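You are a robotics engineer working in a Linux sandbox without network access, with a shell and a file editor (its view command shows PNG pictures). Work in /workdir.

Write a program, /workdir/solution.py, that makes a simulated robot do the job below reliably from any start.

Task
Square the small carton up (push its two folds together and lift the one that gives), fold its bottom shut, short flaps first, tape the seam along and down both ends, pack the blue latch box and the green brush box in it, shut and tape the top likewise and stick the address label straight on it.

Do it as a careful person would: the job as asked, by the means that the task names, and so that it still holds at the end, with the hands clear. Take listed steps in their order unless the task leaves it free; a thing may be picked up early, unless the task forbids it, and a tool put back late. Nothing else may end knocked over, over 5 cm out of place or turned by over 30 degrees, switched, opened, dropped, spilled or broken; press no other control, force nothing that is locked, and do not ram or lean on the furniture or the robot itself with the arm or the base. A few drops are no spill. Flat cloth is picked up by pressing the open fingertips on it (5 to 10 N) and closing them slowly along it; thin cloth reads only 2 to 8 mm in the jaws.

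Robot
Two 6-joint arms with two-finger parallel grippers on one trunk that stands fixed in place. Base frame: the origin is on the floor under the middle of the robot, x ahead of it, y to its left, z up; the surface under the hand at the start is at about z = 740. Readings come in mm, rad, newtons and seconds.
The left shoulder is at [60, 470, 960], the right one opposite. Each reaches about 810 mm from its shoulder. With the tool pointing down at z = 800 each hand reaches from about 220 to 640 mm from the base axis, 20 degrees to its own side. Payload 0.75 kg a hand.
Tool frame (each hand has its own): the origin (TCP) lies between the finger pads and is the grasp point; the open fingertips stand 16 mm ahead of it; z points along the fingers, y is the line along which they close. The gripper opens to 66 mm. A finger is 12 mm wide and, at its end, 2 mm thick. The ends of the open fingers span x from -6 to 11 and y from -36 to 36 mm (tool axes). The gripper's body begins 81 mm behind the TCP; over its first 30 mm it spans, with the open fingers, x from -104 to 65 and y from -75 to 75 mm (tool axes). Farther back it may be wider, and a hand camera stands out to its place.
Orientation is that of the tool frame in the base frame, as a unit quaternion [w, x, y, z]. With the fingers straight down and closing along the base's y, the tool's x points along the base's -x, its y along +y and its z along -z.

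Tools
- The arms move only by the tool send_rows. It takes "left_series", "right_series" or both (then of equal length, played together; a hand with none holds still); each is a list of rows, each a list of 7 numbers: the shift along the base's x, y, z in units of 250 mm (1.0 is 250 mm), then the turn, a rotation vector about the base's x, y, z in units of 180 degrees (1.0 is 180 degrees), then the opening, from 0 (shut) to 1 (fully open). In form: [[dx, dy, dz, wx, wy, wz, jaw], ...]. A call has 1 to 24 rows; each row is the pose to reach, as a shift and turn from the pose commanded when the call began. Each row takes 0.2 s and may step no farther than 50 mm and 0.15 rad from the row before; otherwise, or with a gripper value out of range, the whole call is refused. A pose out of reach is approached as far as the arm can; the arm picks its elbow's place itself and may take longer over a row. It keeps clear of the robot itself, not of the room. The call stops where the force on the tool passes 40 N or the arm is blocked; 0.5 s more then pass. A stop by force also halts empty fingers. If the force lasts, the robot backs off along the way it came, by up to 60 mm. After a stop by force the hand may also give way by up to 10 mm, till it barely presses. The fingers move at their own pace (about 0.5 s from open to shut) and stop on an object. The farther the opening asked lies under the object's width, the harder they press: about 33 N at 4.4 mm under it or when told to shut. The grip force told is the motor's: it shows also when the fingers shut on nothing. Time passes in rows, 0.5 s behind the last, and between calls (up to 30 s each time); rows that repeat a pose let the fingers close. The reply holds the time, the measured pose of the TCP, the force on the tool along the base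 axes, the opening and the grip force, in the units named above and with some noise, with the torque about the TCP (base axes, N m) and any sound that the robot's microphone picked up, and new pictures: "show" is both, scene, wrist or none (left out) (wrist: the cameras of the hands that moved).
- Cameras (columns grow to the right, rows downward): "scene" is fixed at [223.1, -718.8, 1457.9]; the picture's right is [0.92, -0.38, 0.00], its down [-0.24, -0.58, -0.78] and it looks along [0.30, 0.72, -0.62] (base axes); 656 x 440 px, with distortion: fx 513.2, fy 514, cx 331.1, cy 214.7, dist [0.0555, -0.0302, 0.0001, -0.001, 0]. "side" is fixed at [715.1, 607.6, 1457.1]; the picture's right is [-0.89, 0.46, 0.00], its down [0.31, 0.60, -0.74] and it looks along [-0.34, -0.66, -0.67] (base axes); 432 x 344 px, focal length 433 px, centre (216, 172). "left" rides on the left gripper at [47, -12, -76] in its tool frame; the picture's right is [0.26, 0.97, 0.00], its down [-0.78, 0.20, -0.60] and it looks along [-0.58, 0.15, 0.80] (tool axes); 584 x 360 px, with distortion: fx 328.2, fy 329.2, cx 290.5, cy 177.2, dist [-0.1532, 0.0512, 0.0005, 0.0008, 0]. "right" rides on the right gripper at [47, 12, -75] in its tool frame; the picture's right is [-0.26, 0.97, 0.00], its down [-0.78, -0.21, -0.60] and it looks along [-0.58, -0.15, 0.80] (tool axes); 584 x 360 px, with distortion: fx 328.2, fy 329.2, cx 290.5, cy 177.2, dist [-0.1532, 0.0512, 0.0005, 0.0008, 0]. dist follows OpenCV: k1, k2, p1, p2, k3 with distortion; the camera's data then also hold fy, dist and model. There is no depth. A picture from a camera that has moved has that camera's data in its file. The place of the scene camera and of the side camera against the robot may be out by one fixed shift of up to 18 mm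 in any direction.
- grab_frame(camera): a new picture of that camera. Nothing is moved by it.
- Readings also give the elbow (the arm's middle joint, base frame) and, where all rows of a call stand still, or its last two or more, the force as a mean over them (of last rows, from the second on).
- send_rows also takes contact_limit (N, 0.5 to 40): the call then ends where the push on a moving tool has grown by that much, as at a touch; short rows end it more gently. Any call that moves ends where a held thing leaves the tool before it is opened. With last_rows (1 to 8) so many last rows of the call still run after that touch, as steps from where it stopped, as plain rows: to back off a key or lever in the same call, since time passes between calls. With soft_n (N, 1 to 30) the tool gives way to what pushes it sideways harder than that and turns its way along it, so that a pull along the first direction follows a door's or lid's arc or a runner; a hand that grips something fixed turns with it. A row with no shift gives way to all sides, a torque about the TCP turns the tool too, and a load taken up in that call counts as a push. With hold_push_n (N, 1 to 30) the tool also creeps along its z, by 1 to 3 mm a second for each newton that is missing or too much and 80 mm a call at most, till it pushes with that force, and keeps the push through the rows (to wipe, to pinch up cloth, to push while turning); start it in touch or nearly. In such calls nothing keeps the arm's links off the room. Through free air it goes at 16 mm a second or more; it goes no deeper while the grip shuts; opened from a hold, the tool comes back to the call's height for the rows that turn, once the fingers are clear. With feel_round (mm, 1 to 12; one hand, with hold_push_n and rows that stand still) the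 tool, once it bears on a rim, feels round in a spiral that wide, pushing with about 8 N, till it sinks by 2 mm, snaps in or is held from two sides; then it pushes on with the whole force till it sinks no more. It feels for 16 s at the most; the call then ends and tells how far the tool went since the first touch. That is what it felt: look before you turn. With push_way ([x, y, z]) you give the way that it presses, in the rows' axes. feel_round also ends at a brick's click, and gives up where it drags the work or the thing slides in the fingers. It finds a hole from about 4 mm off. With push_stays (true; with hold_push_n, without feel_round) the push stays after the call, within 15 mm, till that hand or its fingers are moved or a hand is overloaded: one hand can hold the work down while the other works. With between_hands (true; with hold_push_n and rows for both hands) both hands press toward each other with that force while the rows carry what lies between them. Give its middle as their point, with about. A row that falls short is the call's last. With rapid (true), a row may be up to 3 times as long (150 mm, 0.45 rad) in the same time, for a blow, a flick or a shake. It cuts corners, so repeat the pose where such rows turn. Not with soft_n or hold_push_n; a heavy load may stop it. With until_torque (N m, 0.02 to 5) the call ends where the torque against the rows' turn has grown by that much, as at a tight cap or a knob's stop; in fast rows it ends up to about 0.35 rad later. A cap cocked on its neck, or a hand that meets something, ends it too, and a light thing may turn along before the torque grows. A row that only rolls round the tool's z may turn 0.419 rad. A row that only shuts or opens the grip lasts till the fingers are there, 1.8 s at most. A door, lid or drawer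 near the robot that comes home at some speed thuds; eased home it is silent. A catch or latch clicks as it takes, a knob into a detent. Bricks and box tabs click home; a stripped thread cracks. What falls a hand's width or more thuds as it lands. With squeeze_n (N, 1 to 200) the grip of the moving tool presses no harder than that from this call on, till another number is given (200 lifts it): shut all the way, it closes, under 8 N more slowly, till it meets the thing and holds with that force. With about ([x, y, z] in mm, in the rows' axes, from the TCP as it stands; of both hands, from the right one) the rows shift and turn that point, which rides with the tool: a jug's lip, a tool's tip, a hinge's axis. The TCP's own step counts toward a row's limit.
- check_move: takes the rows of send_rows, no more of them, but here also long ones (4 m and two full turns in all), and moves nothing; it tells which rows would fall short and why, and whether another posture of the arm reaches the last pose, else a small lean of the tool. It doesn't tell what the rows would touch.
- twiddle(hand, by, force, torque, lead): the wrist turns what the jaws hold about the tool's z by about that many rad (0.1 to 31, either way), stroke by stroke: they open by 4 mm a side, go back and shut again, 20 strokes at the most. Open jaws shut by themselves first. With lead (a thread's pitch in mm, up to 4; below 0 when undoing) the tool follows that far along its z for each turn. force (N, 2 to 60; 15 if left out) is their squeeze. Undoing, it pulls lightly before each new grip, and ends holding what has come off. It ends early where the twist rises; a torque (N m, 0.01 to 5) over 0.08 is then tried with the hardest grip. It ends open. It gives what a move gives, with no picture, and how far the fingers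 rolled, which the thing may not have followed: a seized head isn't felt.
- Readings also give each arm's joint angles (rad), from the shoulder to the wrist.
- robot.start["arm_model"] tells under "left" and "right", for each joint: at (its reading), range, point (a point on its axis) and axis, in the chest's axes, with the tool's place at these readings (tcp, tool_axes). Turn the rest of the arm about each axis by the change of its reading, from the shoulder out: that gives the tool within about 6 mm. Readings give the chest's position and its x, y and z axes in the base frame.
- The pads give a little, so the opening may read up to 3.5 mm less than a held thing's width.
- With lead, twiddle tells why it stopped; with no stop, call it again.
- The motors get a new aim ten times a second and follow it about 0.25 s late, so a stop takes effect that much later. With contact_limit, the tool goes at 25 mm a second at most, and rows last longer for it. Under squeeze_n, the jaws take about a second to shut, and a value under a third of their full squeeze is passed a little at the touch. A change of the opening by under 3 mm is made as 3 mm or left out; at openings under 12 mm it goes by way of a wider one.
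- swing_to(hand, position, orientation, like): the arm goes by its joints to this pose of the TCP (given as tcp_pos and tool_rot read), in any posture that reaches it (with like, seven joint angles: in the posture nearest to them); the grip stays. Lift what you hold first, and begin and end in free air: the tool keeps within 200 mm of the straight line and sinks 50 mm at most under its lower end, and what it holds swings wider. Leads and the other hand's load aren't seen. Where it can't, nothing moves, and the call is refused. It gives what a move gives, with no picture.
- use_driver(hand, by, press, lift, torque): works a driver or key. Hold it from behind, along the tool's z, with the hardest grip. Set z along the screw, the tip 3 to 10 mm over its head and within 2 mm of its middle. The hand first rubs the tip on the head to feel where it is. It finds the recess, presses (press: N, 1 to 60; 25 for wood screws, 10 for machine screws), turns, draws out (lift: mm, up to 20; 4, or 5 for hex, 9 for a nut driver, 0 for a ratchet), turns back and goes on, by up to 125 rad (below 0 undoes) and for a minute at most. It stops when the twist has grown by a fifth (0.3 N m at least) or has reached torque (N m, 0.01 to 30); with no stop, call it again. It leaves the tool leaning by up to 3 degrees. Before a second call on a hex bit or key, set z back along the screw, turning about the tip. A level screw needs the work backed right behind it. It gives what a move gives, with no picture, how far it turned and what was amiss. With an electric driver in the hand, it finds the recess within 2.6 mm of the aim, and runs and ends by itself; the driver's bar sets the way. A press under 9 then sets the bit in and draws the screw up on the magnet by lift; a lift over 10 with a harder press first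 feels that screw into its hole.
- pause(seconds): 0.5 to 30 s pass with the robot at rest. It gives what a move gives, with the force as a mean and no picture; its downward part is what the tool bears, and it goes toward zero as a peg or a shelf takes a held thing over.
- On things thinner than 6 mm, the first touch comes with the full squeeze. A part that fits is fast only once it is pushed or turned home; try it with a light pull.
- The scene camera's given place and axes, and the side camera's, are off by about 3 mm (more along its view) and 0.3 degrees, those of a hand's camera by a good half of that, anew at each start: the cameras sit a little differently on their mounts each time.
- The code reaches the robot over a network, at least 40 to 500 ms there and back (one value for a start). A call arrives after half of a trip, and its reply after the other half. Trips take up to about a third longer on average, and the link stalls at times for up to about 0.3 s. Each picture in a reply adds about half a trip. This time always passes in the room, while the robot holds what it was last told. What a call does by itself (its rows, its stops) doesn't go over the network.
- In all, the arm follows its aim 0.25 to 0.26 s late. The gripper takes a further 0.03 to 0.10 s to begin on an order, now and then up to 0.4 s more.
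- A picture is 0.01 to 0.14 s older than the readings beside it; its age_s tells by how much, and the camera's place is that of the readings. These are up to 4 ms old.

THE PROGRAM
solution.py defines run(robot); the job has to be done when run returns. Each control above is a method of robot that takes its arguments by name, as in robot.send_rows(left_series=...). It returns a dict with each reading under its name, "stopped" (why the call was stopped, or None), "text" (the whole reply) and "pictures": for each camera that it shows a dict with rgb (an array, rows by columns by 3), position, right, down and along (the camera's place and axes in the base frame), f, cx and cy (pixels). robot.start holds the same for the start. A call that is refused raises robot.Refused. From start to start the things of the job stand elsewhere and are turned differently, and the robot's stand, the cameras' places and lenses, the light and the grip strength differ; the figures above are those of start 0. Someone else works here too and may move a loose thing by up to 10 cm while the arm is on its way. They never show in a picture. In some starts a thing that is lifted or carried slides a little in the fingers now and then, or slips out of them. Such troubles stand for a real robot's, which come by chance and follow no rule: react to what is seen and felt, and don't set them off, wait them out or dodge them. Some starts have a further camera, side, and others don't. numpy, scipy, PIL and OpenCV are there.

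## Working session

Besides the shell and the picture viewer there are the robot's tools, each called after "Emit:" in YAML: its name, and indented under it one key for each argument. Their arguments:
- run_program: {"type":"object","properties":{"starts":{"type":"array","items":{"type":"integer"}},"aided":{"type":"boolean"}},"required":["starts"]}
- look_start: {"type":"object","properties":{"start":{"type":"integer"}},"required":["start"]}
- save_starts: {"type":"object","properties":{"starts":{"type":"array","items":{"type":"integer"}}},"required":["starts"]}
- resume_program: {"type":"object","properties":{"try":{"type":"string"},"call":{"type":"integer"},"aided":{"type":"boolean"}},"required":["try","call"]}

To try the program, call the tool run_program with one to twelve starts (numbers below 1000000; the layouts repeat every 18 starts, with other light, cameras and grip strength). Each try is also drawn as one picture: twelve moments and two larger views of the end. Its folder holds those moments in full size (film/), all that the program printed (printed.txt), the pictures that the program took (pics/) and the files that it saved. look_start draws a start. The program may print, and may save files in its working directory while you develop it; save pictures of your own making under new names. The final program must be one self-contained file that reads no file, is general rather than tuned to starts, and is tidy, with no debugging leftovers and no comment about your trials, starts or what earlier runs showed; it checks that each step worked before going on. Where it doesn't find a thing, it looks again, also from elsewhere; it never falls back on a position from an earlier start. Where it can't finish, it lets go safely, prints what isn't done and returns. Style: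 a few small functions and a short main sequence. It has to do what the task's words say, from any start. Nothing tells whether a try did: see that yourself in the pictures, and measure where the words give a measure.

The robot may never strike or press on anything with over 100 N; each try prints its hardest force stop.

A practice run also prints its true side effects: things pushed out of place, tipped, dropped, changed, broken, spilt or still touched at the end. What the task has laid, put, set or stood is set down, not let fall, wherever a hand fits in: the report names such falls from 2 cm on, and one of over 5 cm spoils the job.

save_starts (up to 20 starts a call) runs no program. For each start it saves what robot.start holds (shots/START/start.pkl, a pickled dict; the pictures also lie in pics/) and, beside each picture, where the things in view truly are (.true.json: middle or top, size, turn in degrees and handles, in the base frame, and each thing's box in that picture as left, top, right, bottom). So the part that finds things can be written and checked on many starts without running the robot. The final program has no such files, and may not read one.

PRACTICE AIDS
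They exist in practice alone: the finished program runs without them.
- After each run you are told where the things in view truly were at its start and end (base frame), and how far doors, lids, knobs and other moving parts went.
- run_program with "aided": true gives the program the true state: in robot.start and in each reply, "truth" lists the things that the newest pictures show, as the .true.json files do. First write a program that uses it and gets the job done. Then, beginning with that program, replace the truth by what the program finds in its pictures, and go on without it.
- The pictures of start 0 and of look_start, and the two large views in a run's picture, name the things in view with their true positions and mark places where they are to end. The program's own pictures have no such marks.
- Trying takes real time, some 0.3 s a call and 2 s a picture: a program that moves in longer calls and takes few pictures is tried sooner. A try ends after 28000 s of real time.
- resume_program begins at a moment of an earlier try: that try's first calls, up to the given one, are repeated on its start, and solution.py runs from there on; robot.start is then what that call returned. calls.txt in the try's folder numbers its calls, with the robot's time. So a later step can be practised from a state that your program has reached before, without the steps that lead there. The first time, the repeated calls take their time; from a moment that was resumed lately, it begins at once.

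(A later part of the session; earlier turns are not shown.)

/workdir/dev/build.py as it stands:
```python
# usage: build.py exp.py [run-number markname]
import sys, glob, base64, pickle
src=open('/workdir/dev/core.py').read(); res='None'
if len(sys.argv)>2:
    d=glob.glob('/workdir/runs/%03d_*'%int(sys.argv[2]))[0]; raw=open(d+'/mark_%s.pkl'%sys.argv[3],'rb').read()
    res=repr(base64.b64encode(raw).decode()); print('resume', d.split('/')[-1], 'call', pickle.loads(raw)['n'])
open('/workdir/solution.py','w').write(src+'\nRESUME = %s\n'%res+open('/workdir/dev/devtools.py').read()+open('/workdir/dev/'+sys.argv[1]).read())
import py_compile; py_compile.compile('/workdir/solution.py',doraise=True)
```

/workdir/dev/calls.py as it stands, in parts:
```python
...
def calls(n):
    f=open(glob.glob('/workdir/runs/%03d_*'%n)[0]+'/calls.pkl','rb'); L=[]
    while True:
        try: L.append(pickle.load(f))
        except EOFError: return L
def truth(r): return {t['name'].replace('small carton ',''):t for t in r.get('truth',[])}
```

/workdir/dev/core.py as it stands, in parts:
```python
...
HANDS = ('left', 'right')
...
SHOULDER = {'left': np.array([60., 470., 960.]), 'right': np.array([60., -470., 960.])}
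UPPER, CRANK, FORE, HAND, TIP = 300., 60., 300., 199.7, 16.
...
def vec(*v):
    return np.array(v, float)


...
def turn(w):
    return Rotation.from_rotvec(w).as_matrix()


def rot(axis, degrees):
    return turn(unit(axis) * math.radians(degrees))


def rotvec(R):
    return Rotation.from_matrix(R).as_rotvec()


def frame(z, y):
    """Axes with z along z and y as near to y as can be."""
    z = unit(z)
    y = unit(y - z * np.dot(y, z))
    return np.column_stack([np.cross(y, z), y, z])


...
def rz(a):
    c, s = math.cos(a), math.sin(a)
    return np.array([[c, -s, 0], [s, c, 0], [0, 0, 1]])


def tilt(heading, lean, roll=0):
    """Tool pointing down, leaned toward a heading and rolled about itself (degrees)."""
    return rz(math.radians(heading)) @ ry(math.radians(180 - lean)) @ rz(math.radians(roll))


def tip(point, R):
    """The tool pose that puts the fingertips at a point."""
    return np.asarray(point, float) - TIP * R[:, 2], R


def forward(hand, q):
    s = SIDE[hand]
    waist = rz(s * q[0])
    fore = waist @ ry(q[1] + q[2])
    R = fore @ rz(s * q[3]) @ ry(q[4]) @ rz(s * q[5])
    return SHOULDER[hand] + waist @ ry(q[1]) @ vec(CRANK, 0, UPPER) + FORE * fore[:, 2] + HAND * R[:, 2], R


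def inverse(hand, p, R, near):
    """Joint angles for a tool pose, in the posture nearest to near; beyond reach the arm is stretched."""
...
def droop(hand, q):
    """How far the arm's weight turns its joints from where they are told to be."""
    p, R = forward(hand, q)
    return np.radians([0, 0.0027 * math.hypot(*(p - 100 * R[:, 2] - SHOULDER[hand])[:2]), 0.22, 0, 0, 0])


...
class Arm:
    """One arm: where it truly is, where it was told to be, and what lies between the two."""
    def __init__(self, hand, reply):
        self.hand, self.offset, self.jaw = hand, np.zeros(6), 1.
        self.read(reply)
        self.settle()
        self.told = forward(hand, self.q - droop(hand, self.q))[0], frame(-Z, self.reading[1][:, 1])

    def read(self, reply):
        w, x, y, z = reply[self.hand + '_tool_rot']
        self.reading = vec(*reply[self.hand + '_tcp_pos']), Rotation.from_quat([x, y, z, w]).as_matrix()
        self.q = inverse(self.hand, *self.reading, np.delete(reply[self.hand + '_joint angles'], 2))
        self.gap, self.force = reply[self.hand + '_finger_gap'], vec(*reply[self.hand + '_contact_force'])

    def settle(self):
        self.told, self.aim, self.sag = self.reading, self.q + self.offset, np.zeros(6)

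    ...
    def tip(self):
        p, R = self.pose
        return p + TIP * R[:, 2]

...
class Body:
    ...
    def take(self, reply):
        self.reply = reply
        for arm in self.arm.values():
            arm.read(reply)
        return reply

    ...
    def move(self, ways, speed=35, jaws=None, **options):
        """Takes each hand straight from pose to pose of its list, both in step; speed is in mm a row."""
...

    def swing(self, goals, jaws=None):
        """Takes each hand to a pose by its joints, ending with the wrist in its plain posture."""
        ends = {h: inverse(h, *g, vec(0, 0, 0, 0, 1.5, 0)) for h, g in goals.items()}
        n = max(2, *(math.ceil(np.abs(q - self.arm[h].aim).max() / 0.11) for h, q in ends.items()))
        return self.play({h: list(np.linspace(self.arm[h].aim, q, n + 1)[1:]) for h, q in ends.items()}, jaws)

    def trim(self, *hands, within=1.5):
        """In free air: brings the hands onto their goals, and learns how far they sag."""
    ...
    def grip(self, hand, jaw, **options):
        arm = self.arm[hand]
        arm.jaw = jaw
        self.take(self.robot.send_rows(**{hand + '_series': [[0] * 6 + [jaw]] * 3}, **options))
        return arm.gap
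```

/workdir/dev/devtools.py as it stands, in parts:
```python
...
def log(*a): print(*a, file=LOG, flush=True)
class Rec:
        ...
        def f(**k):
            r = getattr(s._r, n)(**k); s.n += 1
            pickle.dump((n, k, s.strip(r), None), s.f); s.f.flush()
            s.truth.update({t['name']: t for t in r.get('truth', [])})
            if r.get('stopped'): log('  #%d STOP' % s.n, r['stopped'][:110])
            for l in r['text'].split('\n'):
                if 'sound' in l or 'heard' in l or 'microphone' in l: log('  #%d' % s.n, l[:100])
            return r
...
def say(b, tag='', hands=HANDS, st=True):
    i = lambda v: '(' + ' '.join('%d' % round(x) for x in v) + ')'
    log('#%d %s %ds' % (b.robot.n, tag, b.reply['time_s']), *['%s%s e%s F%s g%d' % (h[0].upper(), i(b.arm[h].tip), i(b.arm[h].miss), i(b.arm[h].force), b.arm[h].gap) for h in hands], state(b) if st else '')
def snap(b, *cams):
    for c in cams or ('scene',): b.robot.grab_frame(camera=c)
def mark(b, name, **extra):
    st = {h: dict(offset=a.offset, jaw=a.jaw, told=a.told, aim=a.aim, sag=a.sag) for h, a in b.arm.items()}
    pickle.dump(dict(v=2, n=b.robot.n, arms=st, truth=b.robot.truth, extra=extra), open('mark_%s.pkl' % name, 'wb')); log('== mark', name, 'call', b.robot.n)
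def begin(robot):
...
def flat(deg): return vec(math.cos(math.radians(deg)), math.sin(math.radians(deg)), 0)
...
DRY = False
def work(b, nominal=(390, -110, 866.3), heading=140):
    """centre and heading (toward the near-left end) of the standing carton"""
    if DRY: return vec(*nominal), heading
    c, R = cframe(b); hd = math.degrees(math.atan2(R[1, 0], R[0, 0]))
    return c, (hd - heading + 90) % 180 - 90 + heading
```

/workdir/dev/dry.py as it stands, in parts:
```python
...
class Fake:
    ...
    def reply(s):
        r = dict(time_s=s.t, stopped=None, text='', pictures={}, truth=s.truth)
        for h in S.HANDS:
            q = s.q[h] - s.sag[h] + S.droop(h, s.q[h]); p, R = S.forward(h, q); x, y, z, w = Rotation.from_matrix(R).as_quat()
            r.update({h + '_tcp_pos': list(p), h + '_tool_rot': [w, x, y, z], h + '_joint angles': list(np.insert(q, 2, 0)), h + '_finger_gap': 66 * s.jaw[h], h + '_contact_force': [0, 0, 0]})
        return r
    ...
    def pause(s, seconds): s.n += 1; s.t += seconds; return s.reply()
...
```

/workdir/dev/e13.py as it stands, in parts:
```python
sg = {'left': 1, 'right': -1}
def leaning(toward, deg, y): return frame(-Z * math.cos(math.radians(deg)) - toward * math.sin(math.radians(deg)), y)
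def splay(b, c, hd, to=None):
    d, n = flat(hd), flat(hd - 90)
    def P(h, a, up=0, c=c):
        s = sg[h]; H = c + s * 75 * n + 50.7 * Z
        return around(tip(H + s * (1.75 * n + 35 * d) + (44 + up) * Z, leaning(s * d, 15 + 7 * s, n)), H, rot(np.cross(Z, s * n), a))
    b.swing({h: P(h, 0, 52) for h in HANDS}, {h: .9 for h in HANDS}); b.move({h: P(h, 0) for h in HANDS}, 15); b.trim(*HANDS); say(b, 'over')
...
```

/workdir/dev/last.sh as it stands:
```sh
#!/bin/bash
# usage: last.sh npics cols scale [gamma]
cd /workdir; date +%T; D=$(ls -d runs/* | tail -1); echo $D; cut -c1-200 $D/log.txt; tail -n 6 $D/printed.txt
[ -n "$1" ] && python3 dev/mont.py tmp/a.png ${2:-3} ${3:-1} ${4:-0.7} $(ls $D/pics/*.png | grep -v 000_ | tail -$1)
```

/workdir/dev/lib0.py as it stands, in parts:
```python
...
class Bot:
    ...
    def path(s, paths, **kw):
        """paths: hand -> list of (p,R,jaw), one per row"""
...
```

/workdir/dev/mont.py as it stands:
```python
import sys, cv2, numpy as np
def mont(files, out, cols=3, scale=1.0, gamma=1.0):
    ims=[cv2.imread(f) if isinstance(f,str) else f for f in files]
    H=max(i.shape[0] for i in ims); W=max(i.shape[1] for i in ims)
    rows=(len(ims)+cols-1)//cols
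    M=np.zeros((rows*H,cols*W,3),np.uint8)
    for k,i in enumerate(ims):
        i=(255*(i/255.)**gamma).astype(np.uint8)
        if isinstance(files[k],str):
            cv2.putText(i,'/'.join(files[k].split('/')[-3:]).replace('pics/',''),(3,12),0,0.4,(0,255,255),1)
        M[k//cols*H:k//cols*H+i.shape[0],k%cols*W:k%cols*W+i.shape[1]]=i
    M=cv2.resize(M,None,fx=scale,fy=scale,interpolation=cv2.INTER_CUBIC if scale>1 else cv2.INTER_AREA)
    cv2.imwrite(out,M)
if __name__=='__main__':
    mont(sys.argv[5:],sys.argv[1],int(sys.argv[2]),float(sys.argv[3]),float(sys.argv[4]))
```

```bash
cd /workdir
python3 - <<'E'
import re
s=open('/workdir/dev/core.py').read()
s=s.replace("""        self.settle()
        self.told = forward(hand, self.q - droop(hand, self.q))[0], frame(-Z, self.reading[1][:, 1])
""","""        self.settle()
        self.told = self.told[0], frame(-Z, self.reading[1][:, 1])
""").replace("self.told, self.aim, self.sag = self.reading, self.q + self.offset, np.zeros(6)","self.told, self.aim, self.sag = forward(self.hand, self.q - droop(self.hand, self.q)), self.q + self.offset, np.zeros(6)")
open('/workdir/dev/core.py','w').write(s)
E
ls runs/00[2-5]*/pics | head -60; cat dev/crop.py
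```

```text
runs/002_start13/pics:
000_left.json
000_left.png
000_right.json
000_right.png
000_scene.json
000_scene.png
000_side.json
000_side.png

runs/003_start13/pics:
000_left.json
000_left.png
000_right.json
000_right.png
000_scene.json
000_scene.png
000_side.json
000_side.png
001_scene.json
001_scene.png
002_side.json
002_side.png
003_left.json
003_left.png
003_right.json
003_right.png
003_scene.json
003_scene.png
005_right.json
005_right.png
007_right.json
007_right.png
010_right.json
010_right.png
012_right.json
012_right.png
015_right.json
015_right.png
018_right.json
018_right.png
022_right.json
022_right.png
025_right.json
025_right.png
028_right.json
028_right.png
029_right.json
029_right.png
030_left.json
030_left.png
032_left.json
032_left.png

runs/004_start13/pics:
000_left.json
000_left.png
000_right.json
000_right.png
000_scene.json
# crop.py out scale cx,cy,cz half files...   (crop round a base-frame point)
import sys, json, cv2, numpy as np
out, sc, P, half = sys.argv[1], float(sys.argv[2]), np.array([float(x) for x in sys.argv[3].split(',')]), float(sys.argv[4]); T=[]
for f in sys.argv[5:]:
    c=json.load(open(f[:-4]+'.json')); c=c.get('camera',c) if isinstance(c.get('camera'),dict) else c
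    d=P-np.array(c['position']); z=d@np.array(c['along']); fx=c.get('f',c.get('fx'))
    u=c['cx']+fx*(d@np.array(c['right']))/z; v=c['cy']+fx*(d@np.array(c['down']))/z; h=fx*half/z
    n=int(sc); k=n/(2*h); M=np.array([[k,0,n/2-k*u],[0,k,n/2-k*v]])
    im=cv2.warpAffine(cv2.imread(f),M,(n,n),flags=cv2.INTER_CUBIC); im=(255*(im/255.)**0.7).astype(np.uint8)
    cv2.putText(im,f.split('/')[-1],(3,12),0,0.4,(0,255,255),1); T.append(im)
cols=min(len(T),max(1,1400//int(sc)))
while len(T)%cols: T.append(0*T[0])
cv2.imwrite(out,np.vstack([np.hstack(T[i:i+cols]) for i in range(0,len(T),cols)]))
```

```bash
cd /workdir; python3 - <<'E'
import cv2,numpy as np
ims=[cv2.imread('runs/003_start13/pics/%03d_right.png'%i) for i in (7,10,12,15)]
ims=[(255*(i/255.)**.7).astype(np.uint8) for i in ims]
cv2.imwrite('tmp/a.png',np.vstack([np.hstack(ims[:2]),np.hstack(ims[2:])]))
E
```

```text
(no output)
```

View /workdir/tmp/a.png

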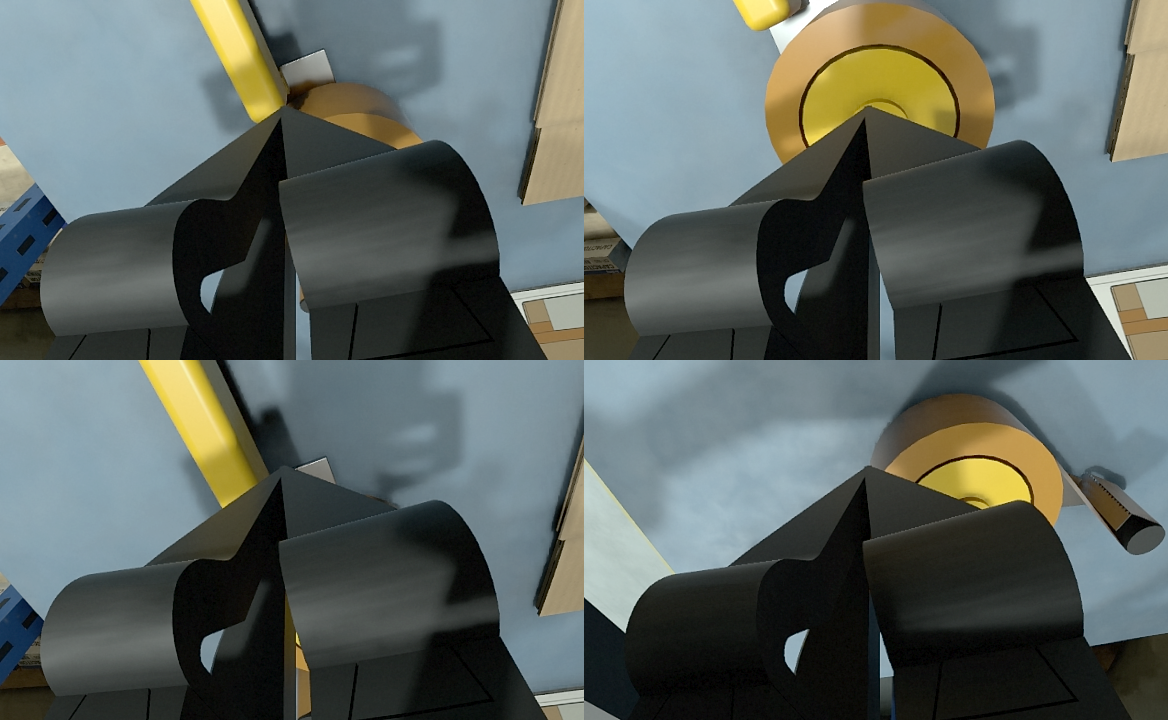

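```bash
cd /workdir; ls runs/004_start13/pics/*png | tr '\n' ' '; python3 - <<'E'
import cv2,numpy as np,glob
fs=[f for f in sorted(glob.glob('runs/004_start13/pics/*right.png')) if '000' not in f.split('/')[-1]][:4]
print(fs)
ims=[cv2.imread(f) for f in fs]
while len(ims)<4: ims.append(ims[0]*0)
ims=[(255*(i/255.)**.7).astype(np.uint8) for i in ims]
cv2.imwrite('tmp/a.png',np.vstack([np.hstack(ims[:2]),np.hstack(ims[2:])]))
E
```

```text
runs/004_start13/pics/000_left.png runs/004_start13/pics/000_right.png runs/004_start13/pics/000_scene.png runs/004_start13/pics/000_side.png runs/004_start13/pics/001_left.png runs/004_start13/pics/001_right.png runs/004_start13/pics/002_right.png runs/004_start13/pics/004_right.png runs/004_start13/pics/005_right.png runs/004_start13/pics/006_right.png runs/004_start13/pics/008_right.png runs/004_start13/pics/011_right.png runs/004_start13/pics/015_right.png runs/004_start13/pics/017_right.png runs/004_start13/pics/018_right.png runs/004_start13/pics/019_right.png runs/004_start13/pics/021_left.png runs/004_start13/pics/022_left.png runs/004_start13/pics/025_right.png runs/004_start13/pics/028_left.png ['runs/004_start13/pics/001_right.png', 'runs/004_start13/pics/002_right.png', 'runs/004_start13/pics/004_right.png', 'runs/004_start13/pics/005_right.png']
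```

View /workdir/tmp/a.png

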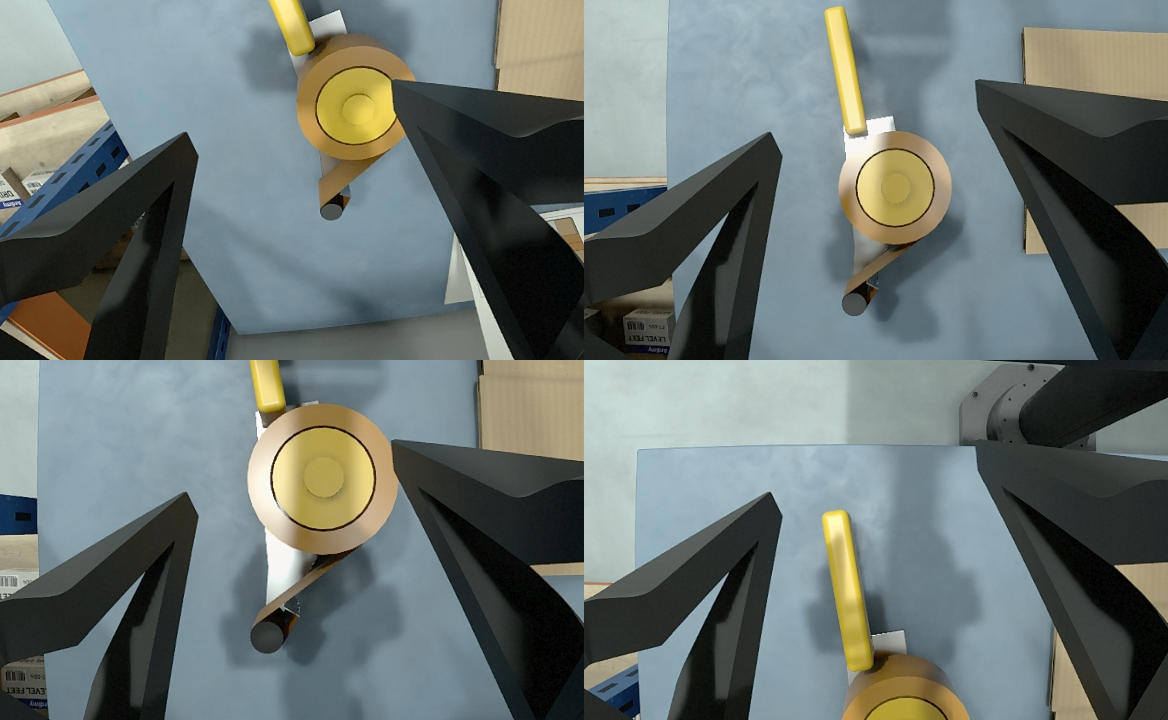

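```bash
cd /workdir; python3 - <<'E'
s=open('/workdir/dev/core.py').read()
s=s.replace('''    def swing(self, goals, jaws=None):
        """Takes each hand to a pose by its joints, ending with the wrist in its plain posture."""
        ends = {h: inverse(h, *g, vec(0, 0, 0, 0, 1.5, 0)) for h, g in goals.items()}''','''    def swing(self, goals, jaws=None, wrist=(0, 1.5, 0)):
        """Takes each hand to a pose by its joints, ending with the wrist near the given angles."""
        ends = {h: inverse(h, *g, vec(0, 0, 0, *wrist)) for h, g in goals.items()}''')
open('/workdir/dev/core.py','w').write(s)
s=open('/workdir/dev/devtools.py').read()
s+='''sg = {'left': 1, 'right': -1}
def leaning(toward, deg, y): return frame(-Z * math.cos(math.radians(deg)) - toward * math.sin(math.radians(deg)), y)
def thing(b, name):
    t = b.robot.truth.get(name); return t and {k: v for k, v in t.items() if k not in ('name', 'box', 'size')}
def news(b):
    log('   names', [n for n in b.robot.truth if not n.startswith('small carton')])
'''
open('/workdir/dev/devtools.py','w').write(s)
E
cat > dev/e14.py <<'E'
GRIP = vec(-200, 33.5, -7), frame(-Z, Y)
def gun_hand(p, G): return p + G @ GRIP[0], G @ GRIP[1]
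def gun_at(p, f, g):
    G = np.column_stack([f, Z, np.cross(f, Z)]) @ rz(-math.radians(g)); return gun_hand(p, G)
def gun_true(b):
    t = {t['name']: t for t in b.reply['truth']}.get('yellow tape gun')
    if not t or DRY: return ''
    p, R = b.right.pose
    return 'gun centre %s handle %s in tool' % (R.T @ (vec(*t['centre']) - p), R.T @ (vec(*t['handles'][0]) - p))
def run(robot):
    b = begin(robot)
    for a in b.arm.values(): a.settle()
    snap(b, 'scene'); c, hd = work(b, (368, -65, 866.3), 136); d = flat(hd); f = -d; zt = c[2] + 54.2
    G = rz(math.radians(10)); o = vec(459, -476, 769) - G @ vec(-141.5, 50.5, 0)
    b.swing({'right': gun_hand(o + 130 * Z, G)}, {'right': 1}); b.trim('right'); snap(b, 'right'); log(thing(b, 'yellow tape gun'))
    b.move({'right': gun_hand(o + 40 * Z, G)}, 25); b.trim('right'); b.move({'right': gun_hand(o, G)}, 10); b.grip('right', 0); say(b, 'grip', ['right']); log(gun_true(b))
    b.move({'right': gun_hand(o + 200 * Z, G)}, 20); snap(b, 'scene', 'side'); b.trim('right'); say(b, 'lifted', ['right']); log(gun_true(b), thing(b, 'yellow tape gun'))
    T = lambda a, z, g: gun_at(vec(c[0], c[1], zt + z) + a * d, f, g)
    b.swing({'right': T(-175, -10, 90)}, wrist=(0, -.8, 0)); b.trim('right'); snap(b, 'scene', 'side'); b.take(b.robot.pause(seconds=.5)); say(b, 'upright', ['right']); log(gun_true(b), thing(b, 'yellow tape gun'))
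    H = lambda up: tip(vec(c[0], c[1], zt + up) + 10 * d, tilt(hd + 180, 40, 180))
    b.swing({'left': H(85)}, {'left': 1}); b.trim('left'); b.move({'left': [H(40), H(0), H(-10)]}, 8); say(b, 'roof', ['left']); snap(b, 'side', 'left'); mark(b, 'roof', c=c, hd=hd)
    b.move({'right': T(-145, -55, 92)}, 15); b.trim('right'); b.move({'right': T(-118, -55, 92)}, 4); say(b, 'wall'); snap(b, 'scene'); log(gun_true(b))
    b.move({'right': T(-119, -8, 90)}, 5); say(b, 'up'); snap(b, 'scene', 'left'); log(gun_true(b))
    b.move({'right': [T(-116, 2, 88), T(-106, 5, 85), T(-60, 3, 80)]}, 5); say(b, 'on top'); snap(b, 'scene', 'left', 'side'); log(gun_true(b)); news(b); mark(b, 'ontop', c=c, hd=hd)
E
python3 dev/build.py e14.py 28 longs; python3 dev/dry.py v
```

```text
resume 028_start13 call 84
#86 {} r[ -6   4 116   2  57 -14]
#88 {} r[ -6  16 121   2  41 -14]
#89 {} r[ -6  22 122   2  34 -14]
#90 {} r[ -6  22 122   2  34 -14]
#91 {} r[ -6  -1 109   2  70 -14]
#94 {} r[  8   2 112 -21  13 -81]
#95 {'right singular': 11} r[  20    2  114  -43  -38 -141]
#99 {} l[ 54  23  71  10  52 -23]
#100 {} l[  64   23   72  -15   48 -152]
#101 {} l[  64   28   83  -22   34 -143]
#104 {} r[  24    6  120  -31  -43 -151]
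#105 {} r[  28    5  122  -25  -42 -156]
#107 {} r[  29   -1  119  -29  -34 -152]
#110 {'right q6': 15} r[  46   -5  120    3  -27 -189]
dry ok: 53 s, calls 113
```

```bash
cd /workdir; sed -i "s/frame(-Z, Y)$/frame(-Z, -Y)/" dev/e14.py; python3 dev/build.py e14.py 28 longs; python3 dev/dry.py v
```

```text
resume 028_start13 call 84
#86 {} r[ -6   4 116   2  57 166]
#88 {} r[ -6  16 121   2  41 166]
#89 {} r[ -6  22 122   2  34 166]
#90 {} r[ -6  22 122   2  34 166]
#91 {} r[ -6  -1 109   2  71 166]
#94 {} r[  8   2 112 -21  13  99]
#95 {'right singular': 11} r[ 20   2 114 -43 -38  39]
#99 {} l[ 54  23  71  10  52 -23]
#100 {} l[  64   23   72  -15   48 -152]
#101 {} l[  64   28   83  -22   34 -143]
#104 {} r[ 24   6 120 -31 -43  29]
#105 {} r[ 28   5 122 -25 -42  24]
#107 {} r[ 29  -1 119 -29 -34  28]
#110 {} r[ 46  -5 120   3 -27  -9]
dry ok: 54 s, calls 113
```

Emit:
resume_program:
  try: "028_start13"
  call: 84
  aided: true

```text
start 13: the program ran to its end; ended at 260 s after 33 calls; force stops 0; side effects: spares carton back bottom is still touched; spares carton front bottom is still touched; picture: runs/029_start13/film.png
truly, at the start (base frame, mm): small carton middle [445.0, -55.0, 742.0], turned -90.0 degrees; blue latch box middle [562.0, 100.0, 760.0], turned -76.0 degrees; small carton inside top [400.0, -55.0, 818.0], turned -90.0 degrees; green brush box middle [321.0, 248.0, 756.0], turned -106.0 degrees; address label middle [550.0, 220.0, 815.0], turned -90.0 degrees; label feeder middle [576.0, 220.0, 777.0], turned -90.0 degrees; small carton back bottom flap middle [356.0, -205.0, 751.0], turned to 0.0 degrees (shut 90.0, open 0.0); small carton front bottom flap middle [356.0, -55.0, 742.0], turned to 0.0 degrees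 (shut 90.0, open 0.0); small carton left bottom flap middle [360.0, -20.0, 748.0], turned to 0.0 degrees (shut 90.0, open 0.0); small carton left wall middle [445.0, -20.0, 748.0], turned to 2.0 degrees (shut 90.0, open 0.0); small carton back wall middle [445.0, -205.0, 751.0], turned to 178.0 degrees (shut 90.0, open 0.0); small carton left top flap middle [530.0, -20.0, 748.0], turned to 0.0 degrees (shut 90.0, open 0.0); small carton back top flap middle [534.0, -205.0, 751.0], turned to 0.0 degrees (shut 90.0, open 0.0); small carton front top flap middle [534.0, -55.0, 742.0], turned to 0.0 degrees (shut 90.0, open 0.0)
truly, at the end (base frame, mm): small carton middle [421.0, -9.0, 866.0], turned 136.0 degrees; blue latch box middle [563.0, 113.0, 760.0], turned -89.0 degrees; small carton inside top [367.0, -63.0, 911.0], turned 136.0 degrees; green brush box middle [321.0, 248.0, 756.0], turned -106.0 degrees; address label middle [550.0, 220.0, 815.0], turned -90.0 degrees; small carton back bottom flap middle [343.0, -95.0, 926.0], turned to 76.5 degrees (shut 90.0, open 0.0); small carton front bottom flap middle [395.0, -35.0, 925.0], turned to 78.2 degrees (shut 90.0, open 0.0); small carton right bottom flap middle [317.0, -12.0, 910.0], turned to 94.2 degrees (shut 90.0, open 0.0); small carton left bottom flap middle [421.0, -117.0, 913.0], turned to 89.9 degrees (shut 90.0, open 0.0); small carton back wall middle [317.0, -121.0, 866.0], turned to 88.5 degrees (shut 90.0, open 0.0); small carton left wall middle [449.0, -143.0, 866.0], turned to 91.5 degrees (shut 90.0, open 0.0); small carton back top flap middle [317.0, -121.0, 778.0], turned to 0.8 degrees (shut 90.0, open 0.0); small carton left top flap middle [448.0, -143.0, 782.0], turned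 to 0.7 degrees (shut 90.0, open 0.0); yellow tape gun middle [641.0, -541.0, 769.0], turned 46.0 degrees; label feeder middle [576.0, 220.0, 777.0], turned -90.0 degrees; carton leaflet middle [814.0, -130.0, 873.0], turned -90.0 degrees
truly, parts that move: small carton back bottom flap turns from 90 (shut) to 0 (open) degrees: 0 at the start, -74.4 to 78.9 on the way, 76.5 at the end; small carton front bottom flap turns from 90 (shut) to 0 (open) degrees: 0 at the start, -73.1 to 79.2 on the way, 78.2 at the end; small carton left bottom flap turns from 90 (shut) to 0 (open) degrees: 0 at the start, 0 to 148.4 on the way, 89.9 at the end; small carton left wall turns from 90 (shut) to 0 (open) degrees: 2 at the start, 2 to 91.8 on the way, 91.5 at the end; small carton back wall turns from 90 (shut) to 0 (open) degrees: 178 at the start, 88.2 to 178 on the way, 88.5 at the end; small carton left top flap turns from 90 (shut) to 0 (open) degrees: 0 at the start, 0 to 0.8 on the way, 0.7 at the end; small carton back top flap turns from 90 (shut) to 0 (open) degrees: 0 at the start, -1.6 to 1.4 on the way, 0.8 at the end; small carton front top flap turns from 90 (shut) to 0 (open) degrees: 0 at the start, 0 to 2.8 on the way, 1.4 at the end
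```

```bash
cd /workdir; sh dev/last.sh; ls runs/029*/pics/*.png | xargs -n1 basename | tr '\n' ' '
```

```text
21:13:42
runs/029_start13
{'centre': [459.0, -476.0, 769.0], 'yaw': 10.0, 'tilt': 0, 'foot_top_z': [740.0, 798.0], 'handles': [[370.0, -509.0, 769.0]]}
#91 grip 209s R(403 -503 746) e(-2 0 0) F(-2 0 0) g21 w92 b[90 94 42 44] t[1 0 1 ?] c(368 -64 866) h-44 e1z-0.00 e2z-0.00 e3z-1.00
gun centre [ 60.6 -19.4  -6.8] handle [-33.5  -4.8  -6.8] in tool
#95 lifted 215s R(403 -503 945) e(-1 0 -1) F(-1 0 -5) g21 w92 b[90 94 42 44] t[1 0 1 ?] c(368 -64 866) h-44 e1z-0.00 e2z-0.00 e3z-1.00
gun centre [ 57.3 -21.3  30.9] handle [-19.1  -4.3 -23.8] in tool {'centre': [456.0, -472.0, 930.0], 'yaw': 10.0, 'tilt': 36, 'foot_top_z': [817.0, 1044.0], 'handles': [[384.0, -502.0, 985.0]]}
  #96 STOP stopped in row 21 (right hand): the held thing left the tool; the commanded pose is now the measured one
  #96 heard: thud
#99 upright 223s R(567 -434 995) e(0 0 0) F(-1 0 0) g0 w92 b[90 94 42 44] t[1 0 1 ?] c(368 -64 866) h-44 e1z-0.00 e2z-0.00 e3z-1.00
gun centre [ -77.  -135.7  225. ] handle [-149.2 -185.1  187.8] in tool {'centre': [641.0, -541.0, 769.0], 'yaw': 46.0, 'tilt': 0, 'foot_top_z': [740.0, 798.0], 'handles': [[588.0, -620.0, 769.0]]}
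#102 roof 239s L(362 -63 929) e(1 -4 18) F(-1 1 9) g65 w92 b[90 94 79 78] t[1 0 1 1] c(369 -65 866) h-43 e1z0.00 e2z0.00 e3z-1.00
== mark roof call 104
#109 wall 247s L(363 -63 930) e(1 -4 19) F(-1 0 7) g65 R(547 -390 1016) e(46 -222 -40) F(7 3 -2) g0 w92 b[90 94 79 77] t[1 ? ? 1] c(368 -65 866) h-43 e1z0.00 e2z0.00 e3z-1.00
gun centre [  10.6 -245.9  195. ] handle [ -18.9 -316.5  138.5] in tool
#111 up 252s L(363 -63 930) e(1 -4 19) F(0 -1 8) g66 R(575 -363 1038) e(78 -203 -70) F(-5 -1 0) g0 w92 b[90 94 78 77] t[1 ? ? 1] c(368 -65 866) h-43 e1z0.00 e2z0.00 e3z-1.00
gun centre [ -17.5 -323.3   75.5] handle [ -52.  -368.1   -1.1] in tool
#114 on top 257s L(363 -63 930) e(1 -4 19) F(0 0 8) g66 R(515 -325 988) e(90 -233 -129) F(2 0 -3) g0 w92 b[90 94 78 76] t[1 ? ? 1] c(368 -65 866) h-43 e1z0.00 e2z0.00 e3z-1.00
gun centre [-209.4 -237.9  114.4] handle [-229.2 -294.8   40.7] in tool
   names ['blue latch box', 'green brush box', 'address label', 'label feeder', 'yellow tape gun', 'carton leaflet']
== mark ontop call 117
117_side.png 118_scene.png 121_right.png 127_scene.png 128_side.png 131_scene.png 132_side.png 138_side.png 139_left.png 146_scene.png 148_scene.png 149_left.png 151_scene.png 152_left.png 153_side.png 
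```

```bash
cd /workdir; R=runs/029_start13/pics; python3 dev/crop.py tmp/b.png 460 430,-490,930 220 $R/127_scene.png $R/128_side.png; python3 dev/crop.py tmp/c.png 460 368,-65,900 200 $R/138_side.png; python3 - <<'E'
import cv2,numpy as np
a=np.hstack([cv2.imread('tmp/b.png'),cv2.imread('tmp/c.png')]); R='runs/029_start13/pics/'
b=np.hstack([cv2.imread(R+'121_right.png'),cv2.imread(R+'139_left.png')]); b=np.pad(b,((0,0),(0,a.shape[1]-b.shape[1]),(0,0)))
cv2.imwrite('tmp/a.png',np.vstack([a,b]))
E
```

```text
(no output)
```

View /workdir/tmp/a.png

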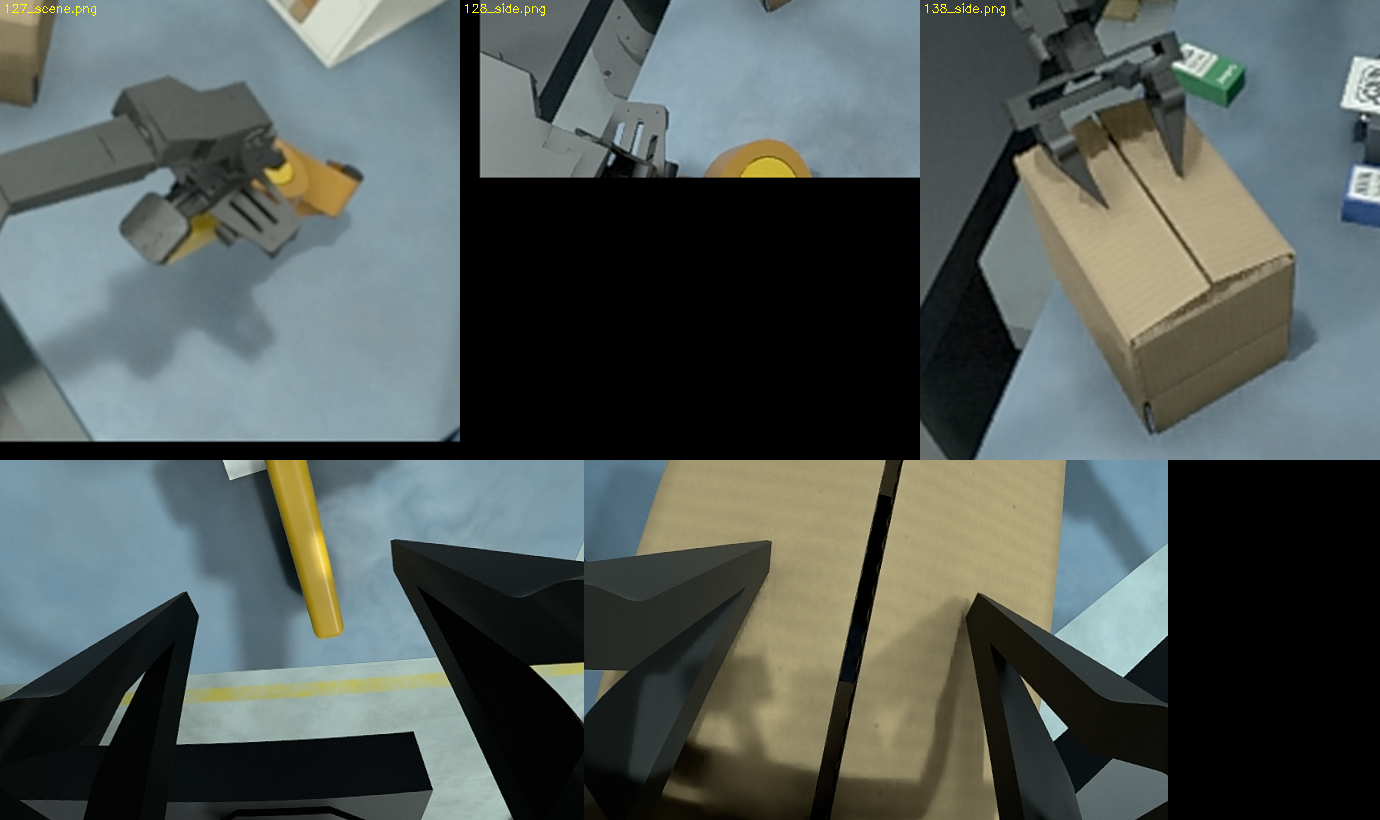

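```bash
cd /workdir; cat dev/calls.py; python3 - <<'E'
import sys; sys.path.insert(0,'dev')
from calls import *
C=calls(29)
for i,c in enumerate(C[:15]):
    n,k,r,_=c; t={t['name']:t for t in r.get('truth',[])}.get('yellow tape gun')
    print(i,n,r.get('time_s'),r.get('right_finger_gap'),r.get('right_gripper_force'),r.get('right_contact_force'),r.get('right_wrist_torque'),t and (t['centre'],t['tilt'],t['size']))
print(C[12][2]['text'][:600])
E
```

```text
import pickle, glob, sys, numpy as np
def calls(n):
    f=open(glob.glob('/workdir/runs/%03d_*'%n)[0]+'/calls.pkl','rb'); L=[]
    while True:
        try: L.append(pickle.load(f))
        except EOFError: return L
def truth(r): return {t['name'].replace('small carton ',''):t for t in r.get('truth',[])}
0 start 195.1 0.0 26.0 [-2.0, 0.1, -2.1] [0.05, -0.05, -0.09] None
1 grab_frame None None None None None None
2 send_rows 201.2 65.7 0.1 [3.4, -0.6, 0.1] [0.04, 0.17, -0.02] ([459.0, -476.0, 769.0], 0, [307.0, 125.0, 58.0])
3 send_rows 202.8 65.7 0.0 [4.2, -0.6, 0.5] [0.01, 0.19, 0.02] ([459.0, -476.0, 769.0], 0, [307.0, 125.0, 58.0])
4 grab_frame None None None None None ([459.0, -476.0, 769.0], 0, [307.0, 125.0, 58.0])
5 send_rows 205.6 65.7 0.0 [-4.2, 0.6, -0.5] [-0.05, -0.18, 0.0] ([459.0, -476.0, 769.0], 0, [307.0, 125.0, 58.0])
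6 send_rows 207.7 65.7 0.1 [-0.6, -0.7, -1.0] [0.07, 0.16, -0.02] ([459.0, -476.0, 769.0], 0, [307.0, 125.0, 58.0])
7 send_rows 209.6 21.8 32.9 [-2.0, -0.2, 0.2] [0.03, -0.01, 0.01] ([459.0, -473.0, 769.0], 0, [307.0, 125.0, 58.0])
8 send_rows 212.9 21.8 32.9 [-3.4, 0.6, -6.7] [-0.19, 0.11, 0.0] ([455.0, -471.0, 929.0], 35, [307.0, 125.0, 58.0])
9 grab_frame None None None None None ([455.0, -471.0, 929.0], 35, [307.0, 125.0, 58.0])
10 grab_frame None None None None None ([455.0, -471.0, 929.0], 35, [307.0, 125.0, 58.0])
11 send_rows 215.6 21.8 32.9 [-1.3, 0.1, -5.2] [-0.14, 0.27, -0.04] ([456.0, -472.0, 930.0], 36, [307.0, 125.0, 58.0])
12 send_rows 221.1 0.0 24.2 [-2.2, -1.5, -0.7] [0.07, -0.15, 0.03] ([641.0, -541.0, 769.0], 0, [307.0, 125.0, 58.0])
13 grab_frame None None None None None ([641.0, -541.0, 769.0], 0, [307.0, 125.0, 58.0])
14 grab_frame None None None None None ([641.0, -541.0, 769.0], 0, [307.0, 125.0, 58.0])
time_s: 221.1
left_tcp_pos: [412.0, -5.5, 1066.5]
left_tool_rot: [0.288, 0.673, -0.627, 0.266]
left_contact_force: [2.2, -0.8, 0.9]
left_wrist_torque: [0.06, 0.05, -0.06]
left_finger_gap: 0.0
left_gripper_force: 25.8
left_joint angles: [0.754, 0.449, 0.0, 1.121, 0.651, 1.059, 2.218]
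left_elbow: [193.9, 344.0, 1204.0]
right_tcp_pos: [553.3, -434.8, 1009.9]
right_tool_rot: [0.315, 0.607, 0.679, 0.267]
right_contact_force: [-2.2, -1.5, -0.7]
right_wrist_torque: [0.07, -0.15, 0.03]
right_finger_gap: 0.0
right_gripper_force: 24.2
right_joint angles: [0.113, 0.031, 0.0, 1.939, -0.312, 0.342, 1.82]
r
```

```bash
cd /workdir; cat > tmp/t.py <<'E'
import sys; sys.path.insert(0,'/workdir/dev')
from core import *
np.set_printoptions(precision=0,suppress=True)
def flat(deg): return vec(math.cos(math.radians(deg)), math.sin(math.radians(deg)), 0)
for skew in (36,):
 for flip in (-1,):
  GR=vec(-190,31,0), rot(Y,-skew)@frame(-Z,flip*Y)
  for zt in (920,848):
   for hd,c in ((136,(368,-65)),(150,(380,-60)),(165,(385,-50))):
    d=flat(hd); f=-d; q=vec(0,0,0,0,1,0); print('skew',skew,'zt',zt,'hd',hd)
    for a,z,g in ((-160,-55,85),(-120,-55,85),(-110,5,95),(-50,5,97),(0,5,97),(50,5,97),(105,5,90),(112,3,70),(118,-3,45),(120,-55,30),(120,-55,70)):
        G=np.column_stack([f,Z,np.cross(f,Z)])@rz(-math.radians(g)); p=vec(*c,zt+z)+a*d+G@GR[0]; R=G@GR[1]
        q=inverse('right',p,R,q); print('%5d%4d%4d'%(a,z,g),np.degrees(q).round().astype(int),int(np.linalg.norm(p-HAND*R[:,2]-SHOULDER['right'])),end=' | ' if g in(85,97,70) else '\n')
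    print()
E
python3 tmp/t.py
```

```text
skew 36 zt 920 hd 136
 -160 -55  85 [ 29   2 104  29  23 -41] 418 |  -120 -55  85 [ 35   0 106  17  20 -26] 409 |  -110   5  95 [ 29   0  96  30  36 -32] 449
  -50   5  97 [ 36  -2  99  23  32 -20] 438 |     0   5  97 [ 45  -3 100  11  29  -5] 434 |    50   5  97 [53 -2 99 -3 29 12] 436 |   105   5  90 [ 67   2  93 -29  37  37] 458
  112   3  70 [ 82  13  81 -51  55  44] 498 |   118  -3  45 [ 93  32  64 -66  74  37] 544
  120 -55  30 [ 97  47  57 -75  80  37] 557
  120 -55  70 [ 83  15  88 -57  50  55] 474 | 
skew 36 zt 920 hd 150
 -160 -55  85 [ 26  14  88  44  36 -62] 475 |  -120 -55  85 [ 31  10  93  41  32 -58] 457 |  -110   5  95 [ 26  13  79  41  49 -48] 504
  -50   5  97 [ 32   8  86  40  44 -44] 481 |     0   5  97 [ 38   4  91  36  39 -37] 464 |    50   5  97 [ 46   1  95  28  34 -27] 451 |   105   5  90 [60 -1 96  0 31  1] 446
  112   3  70 [ 78   3  94 -43  40  31] 455 |   118  -3  45 [ 94  16  89 -70  58  42] 470
  120 -55  30 [100  30  89 -83  67  50] 470
  120 -55  70 [ 79   5 102 -55  34  45] 426 | 
skew 36 zt 920 hd 165
 -160 -55  85 [ 27  28  66  46  52 -69] 538 |  -120 -55  85 [ 30  22  76  47  47 -70] 511 |  -110   5  95 [ 26  29  54  45  65 -54] 564
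  -50   5  97 [ 30  20  68  46  59 -54] 532 |     0   5  97 [ 35  13  79  46  53 -53] 503 |    50   5  97 [ 41   7  87  44  48 -50] 478 |   105   5  90 [ 53  -1  96  30  37 -38] 446
  112   3  70 [ 72  -5 103 -20  27   0] 420 |   118  -3  45 [ 93   1 109 -75  42  42] 397
  120 -55  30 [102  15 114 -96  55  61] 377
  120 -55  70 [ 73  -3 112 -35  18  16] 386 | 
skew 36 zt 848 hd 136
 -160 -55  85 [ 29   7 112  57  13 -70] 386 |  -120 -55  85 [ 35   6 114  44   8 -54] 377 |  -110   5  95 [ 29   3 106  44  25 -48] 410
  -50   5  97 [ 36   1 109  37  20 -35] 399 |     0   5  97 [ 45   1 110  19  16 -14] 394 |    50   5  97 [ 53   1 109  -6  15  15] 397 |   105   5  90 [ 67   5 104 -42  26  52] 419
  112   3  70 [ 82  15  91 -59  48  57] 464 |   118  -3  45 [ 93  35  72 -70  69  49] 522
  120 -55  30 [ 97  53  60 -77  78  46] 551
  120 -55  70 [ 83  20  96 -67  44  69] 448 | 
skew 36 zt 848 hd 150
 -160 -55  85 [ 26  18  96  59  28 -81] 448 |  -120 -55  85 [ 31  15 101  60  24 -79] 428 |  -110   5  95 [ 26  15  90  51  40 -62] 470
  -50   5  97 [ 32  11  97  51  35 -58] 446 |     0   5  97 [ 38   7 102  49  29 -53] 427 |    50   5  97 [ 46   4 105  43  23 -43] 413 |   105   5  90 [ 60   2 107  -1  17   1] 406
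  112   3  70 [ 78   6 104 -58  32  48] 417 |   118  -3  45 [ 94  20  97 -78  55  56] 445
  120 -55  30 [100  37  92 -87  66  61] 462
  120 -55  70 [ 79  11 109 -75  28  68] 397 | 
skew 36 zt 848 hd 165
 -160 -55  85 [ 27  31  75  55  44 -82] 514 |  -120 -55  85 [ 30  25  85  58  39 -84] 486 |  -110   5  95 [ 26  29  68  51  56 -66] 534
  -50   5  97 [ 30  22  80  53  51 -66] 500 |     0   5  97 [ 35  15  90  54  45 -66] 469 |    50   5  97 [ 41  10  98  55  39 -64] 442 |   105   5  90 [ 53   2 107  44  26 -54] 406
  112   3  70 [ 72  -2 114 -37  15  18] 379 |   118  -3  45 [ 93   7 117 -91  40  63] 367
  120 -55  30 [ 102   25  117 -104   57   76] 367
  120 -55  70 [ 73   3 120 -84  10  67] 354 | 
```

```bash
cd /workdir; cat > tmp/fitk.py <<'E'
import sys; sys.path.insert(0,'/workdir/dev')
from core import *; from calls import calls
import pickle
np.set_printoptions(precision=2,suppress=True,linewidth=160)
def jac(h,q):
    p,R=forward(h,q); J=np.zeros((6,6))
    for i in range(6):
        d=np.zeros(6); d[i]=1e-5; p2,R2=forward(h,q+d); J[:3,i]=(p2-p)/1e-5; J[3:,i]=rotvec(R2@R.T)/1e-5
    return J
D=[]
for n in (26,27,28,29,24,25):
    C=calls(n); 
    for h in HANDS:
        a=Arm(h,C[0][2]); seg=[]; told=a.told
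        for name,k,r,_ in C[1:]:
            if 'time_s' not in r: continue
            a.read(r)
            if h+'_series' in k:
                row=np.array(k[h+'_series'][-1]); told=told[0]+250*row[:3], turn(row[3:6]*np.pi)@told[1]
            if r.get('stopped'): break
            qc=inverse(h,*told,a.q); J=jac(h,a.q); w=np.r_[a.force,1000*np.array(r[h+'_wrist_torque'])]
            seg.append(np.r_[np.degrees(a.q-qc-droop(h,a.q)),J.T@w/1000])
        if len(seg)>5:
            seg=np.array(seg); D.append(seg-np.median(seg,0))
D=np.vstack(D); print(D.shape)
import matplotlib; matplotlib.use('Agg'); import matplotlib.pyplot as plt
fig,ax=plt.subplots(1,6,figsize=(15,2.6))
for j in range(6):
    x,y=D[:,6+j],D[:,j]; k=(x@y)/(x@x); print(j,'deg/Nm %.2f kp %.0f'%(k,57.3/k),'res %.2f'%np.std(y-k*x),'range',x.min().round(2),x.max().round(2)); ax[j].plot(x,y,'.',ms=3)
plt.tight_layout(); plt.savefig('/workdir/tmp/a.png',dpi=80)
E
python3 tmp/fitk.py
```

```text
(168, 12)Traceback (most recent call last):
  File "/workdir/tmp/fitk.py", line 26, in <module>
    import matplotlib; matplotlib.use('Agg'); import matplotlib.pyplot as plt
    ^^^^^^^^^^^^^^^^^
ModuleNotFoundError: No module named 'matplotlib'
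```

```bash
cd /workdir; sed -i '/matplotlib/d; /plt\./d; s/; ax\[j\].plot.*$//' tmp/fitk.py; python3 tmp/fitk.py
```

```text
(168, 12)
0 deg/Nm 4.06 kp 14 res 17.33 range -3.32 2.24
1 deg/Nm -1.25 kp -46 res 10.73 range -11.08 2.62
2 deg/Nm 2.25 kp 25 res 24.40 range -6.35 3.11
3 deg/Nm -19.37 kp -3 res 30.34 range -0.96 2.27
4 deg/Nm -8.00 kp -7 res 44.47 range -2.7 2.3
5 deg/Nm -48.99 kp -1 res 32.04 range -1.31 0.19
```

```bash
cd /workdir; sed -i 's/a=Arm(h,C\[0\]\[2\]); seg/a=Arm(h,C[0][2]); a.settle(); seg/' tmp/fitk.py; python3 tmp/fitk.py
```

```text
(168, 12)
0 deg/Nm 0.24 kp 240 res 0.16 range -3.32 2.24
1 deg/Nm 0.23 kp 244 res 0.40 range -11.08 2.62
2 deg/Nm 0.09 kp 605 res 0.46 range -6.35 3.11
3 deg/Nm 0.50 kp 114 res 0.20 range -0.96 2.27
4 deg/Nm 0.23 kp 245 res 0.42 range -2.7 2.3
5 deg/Nm 3.53 kp 16 res 0.23 range -1.31 0.19
```

```bash
cd /workdir; cat >> tmp/fitk.py <<'E'
i=np.argsort(-np.abs(D[:,7]))[:14]
for r in D[i]: print(r[:6],r[6:])
E
python3 tmp/fitk.py | tail -14
```

```text
[-0.96 -3.78 -1.12 -0.74 -0.93 -4.45] [ -1.92 -11.08  -5.78  -0.86  -1.54  -1.31]
[-0.84 -1.88 -0.94  1.54 -0.78 -2.92] [-2.56 -7.91 -6.35  2.27 -1.32 -0.8 ]
[-0.92 -2.24 -0.67 -0.03 -0.56 -3.9 ] [-2.4  -7.15 -4.06  0.55 -0.67 -1.1 ]
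[-0.6  -1.4  -0.71  0.55 -1.29 -3.23] [-2.71 -5.63 -5.26  1.44 -1.9  -0.82]
[ 0.84 -0.37 -1.35  0.36  1.29  1.06] [ 2.12 -5.44 -4.48  1.18 -0.85  0.14]
[ 0.37 -0.24 -1.71  0.38  1.75  1.15] [ 2.24 -5.11 -2.04  0.94  0.65  0.15]
[-0.41 -0.99 -0.24 -0.32 -0.63 -2.78] [-1.13 -4.69 -2.42 -0.22 -1.1  -0.81]
[-0.62 -0.82 -0.22  0.25 -0.34 -0.18] [-3.32 -4.65 -3.58  0.97 -0.68 -0.12]
[-0.43 -0.93 -0.7  -1.01 -0.79 -0.52] [-1.6  -4.49 -5.   -0.96 -2.17 -0.13]
[-0.1  -1.04 -0.81  0.1   0.1   0.36] [-0.44 -4.44 -2.48 -0.05 -0.32  0.06]
[-0.82 -0.54 -0.85 -0.13  0.49  0.9 ] [-2.21 -4.28 -3.6   0.34 -0.48  0.19]
[-0.63 -0.92  0.    0.16 -0.36 -0.65] [-2.64 -3.97 -2.39  0.47 -0.17 -0.19]
[-0.29 -1.18  0.    0.47 -0.1  -1.74] [-0.94 -3.87 -2.25  0.5   0.32 -0.44]
[ 0.01 -1.07 -0.22  0.53  0.23 -0.62] [-0.04 -3.77 -1.8   0.71  0.87 -0.28]
```

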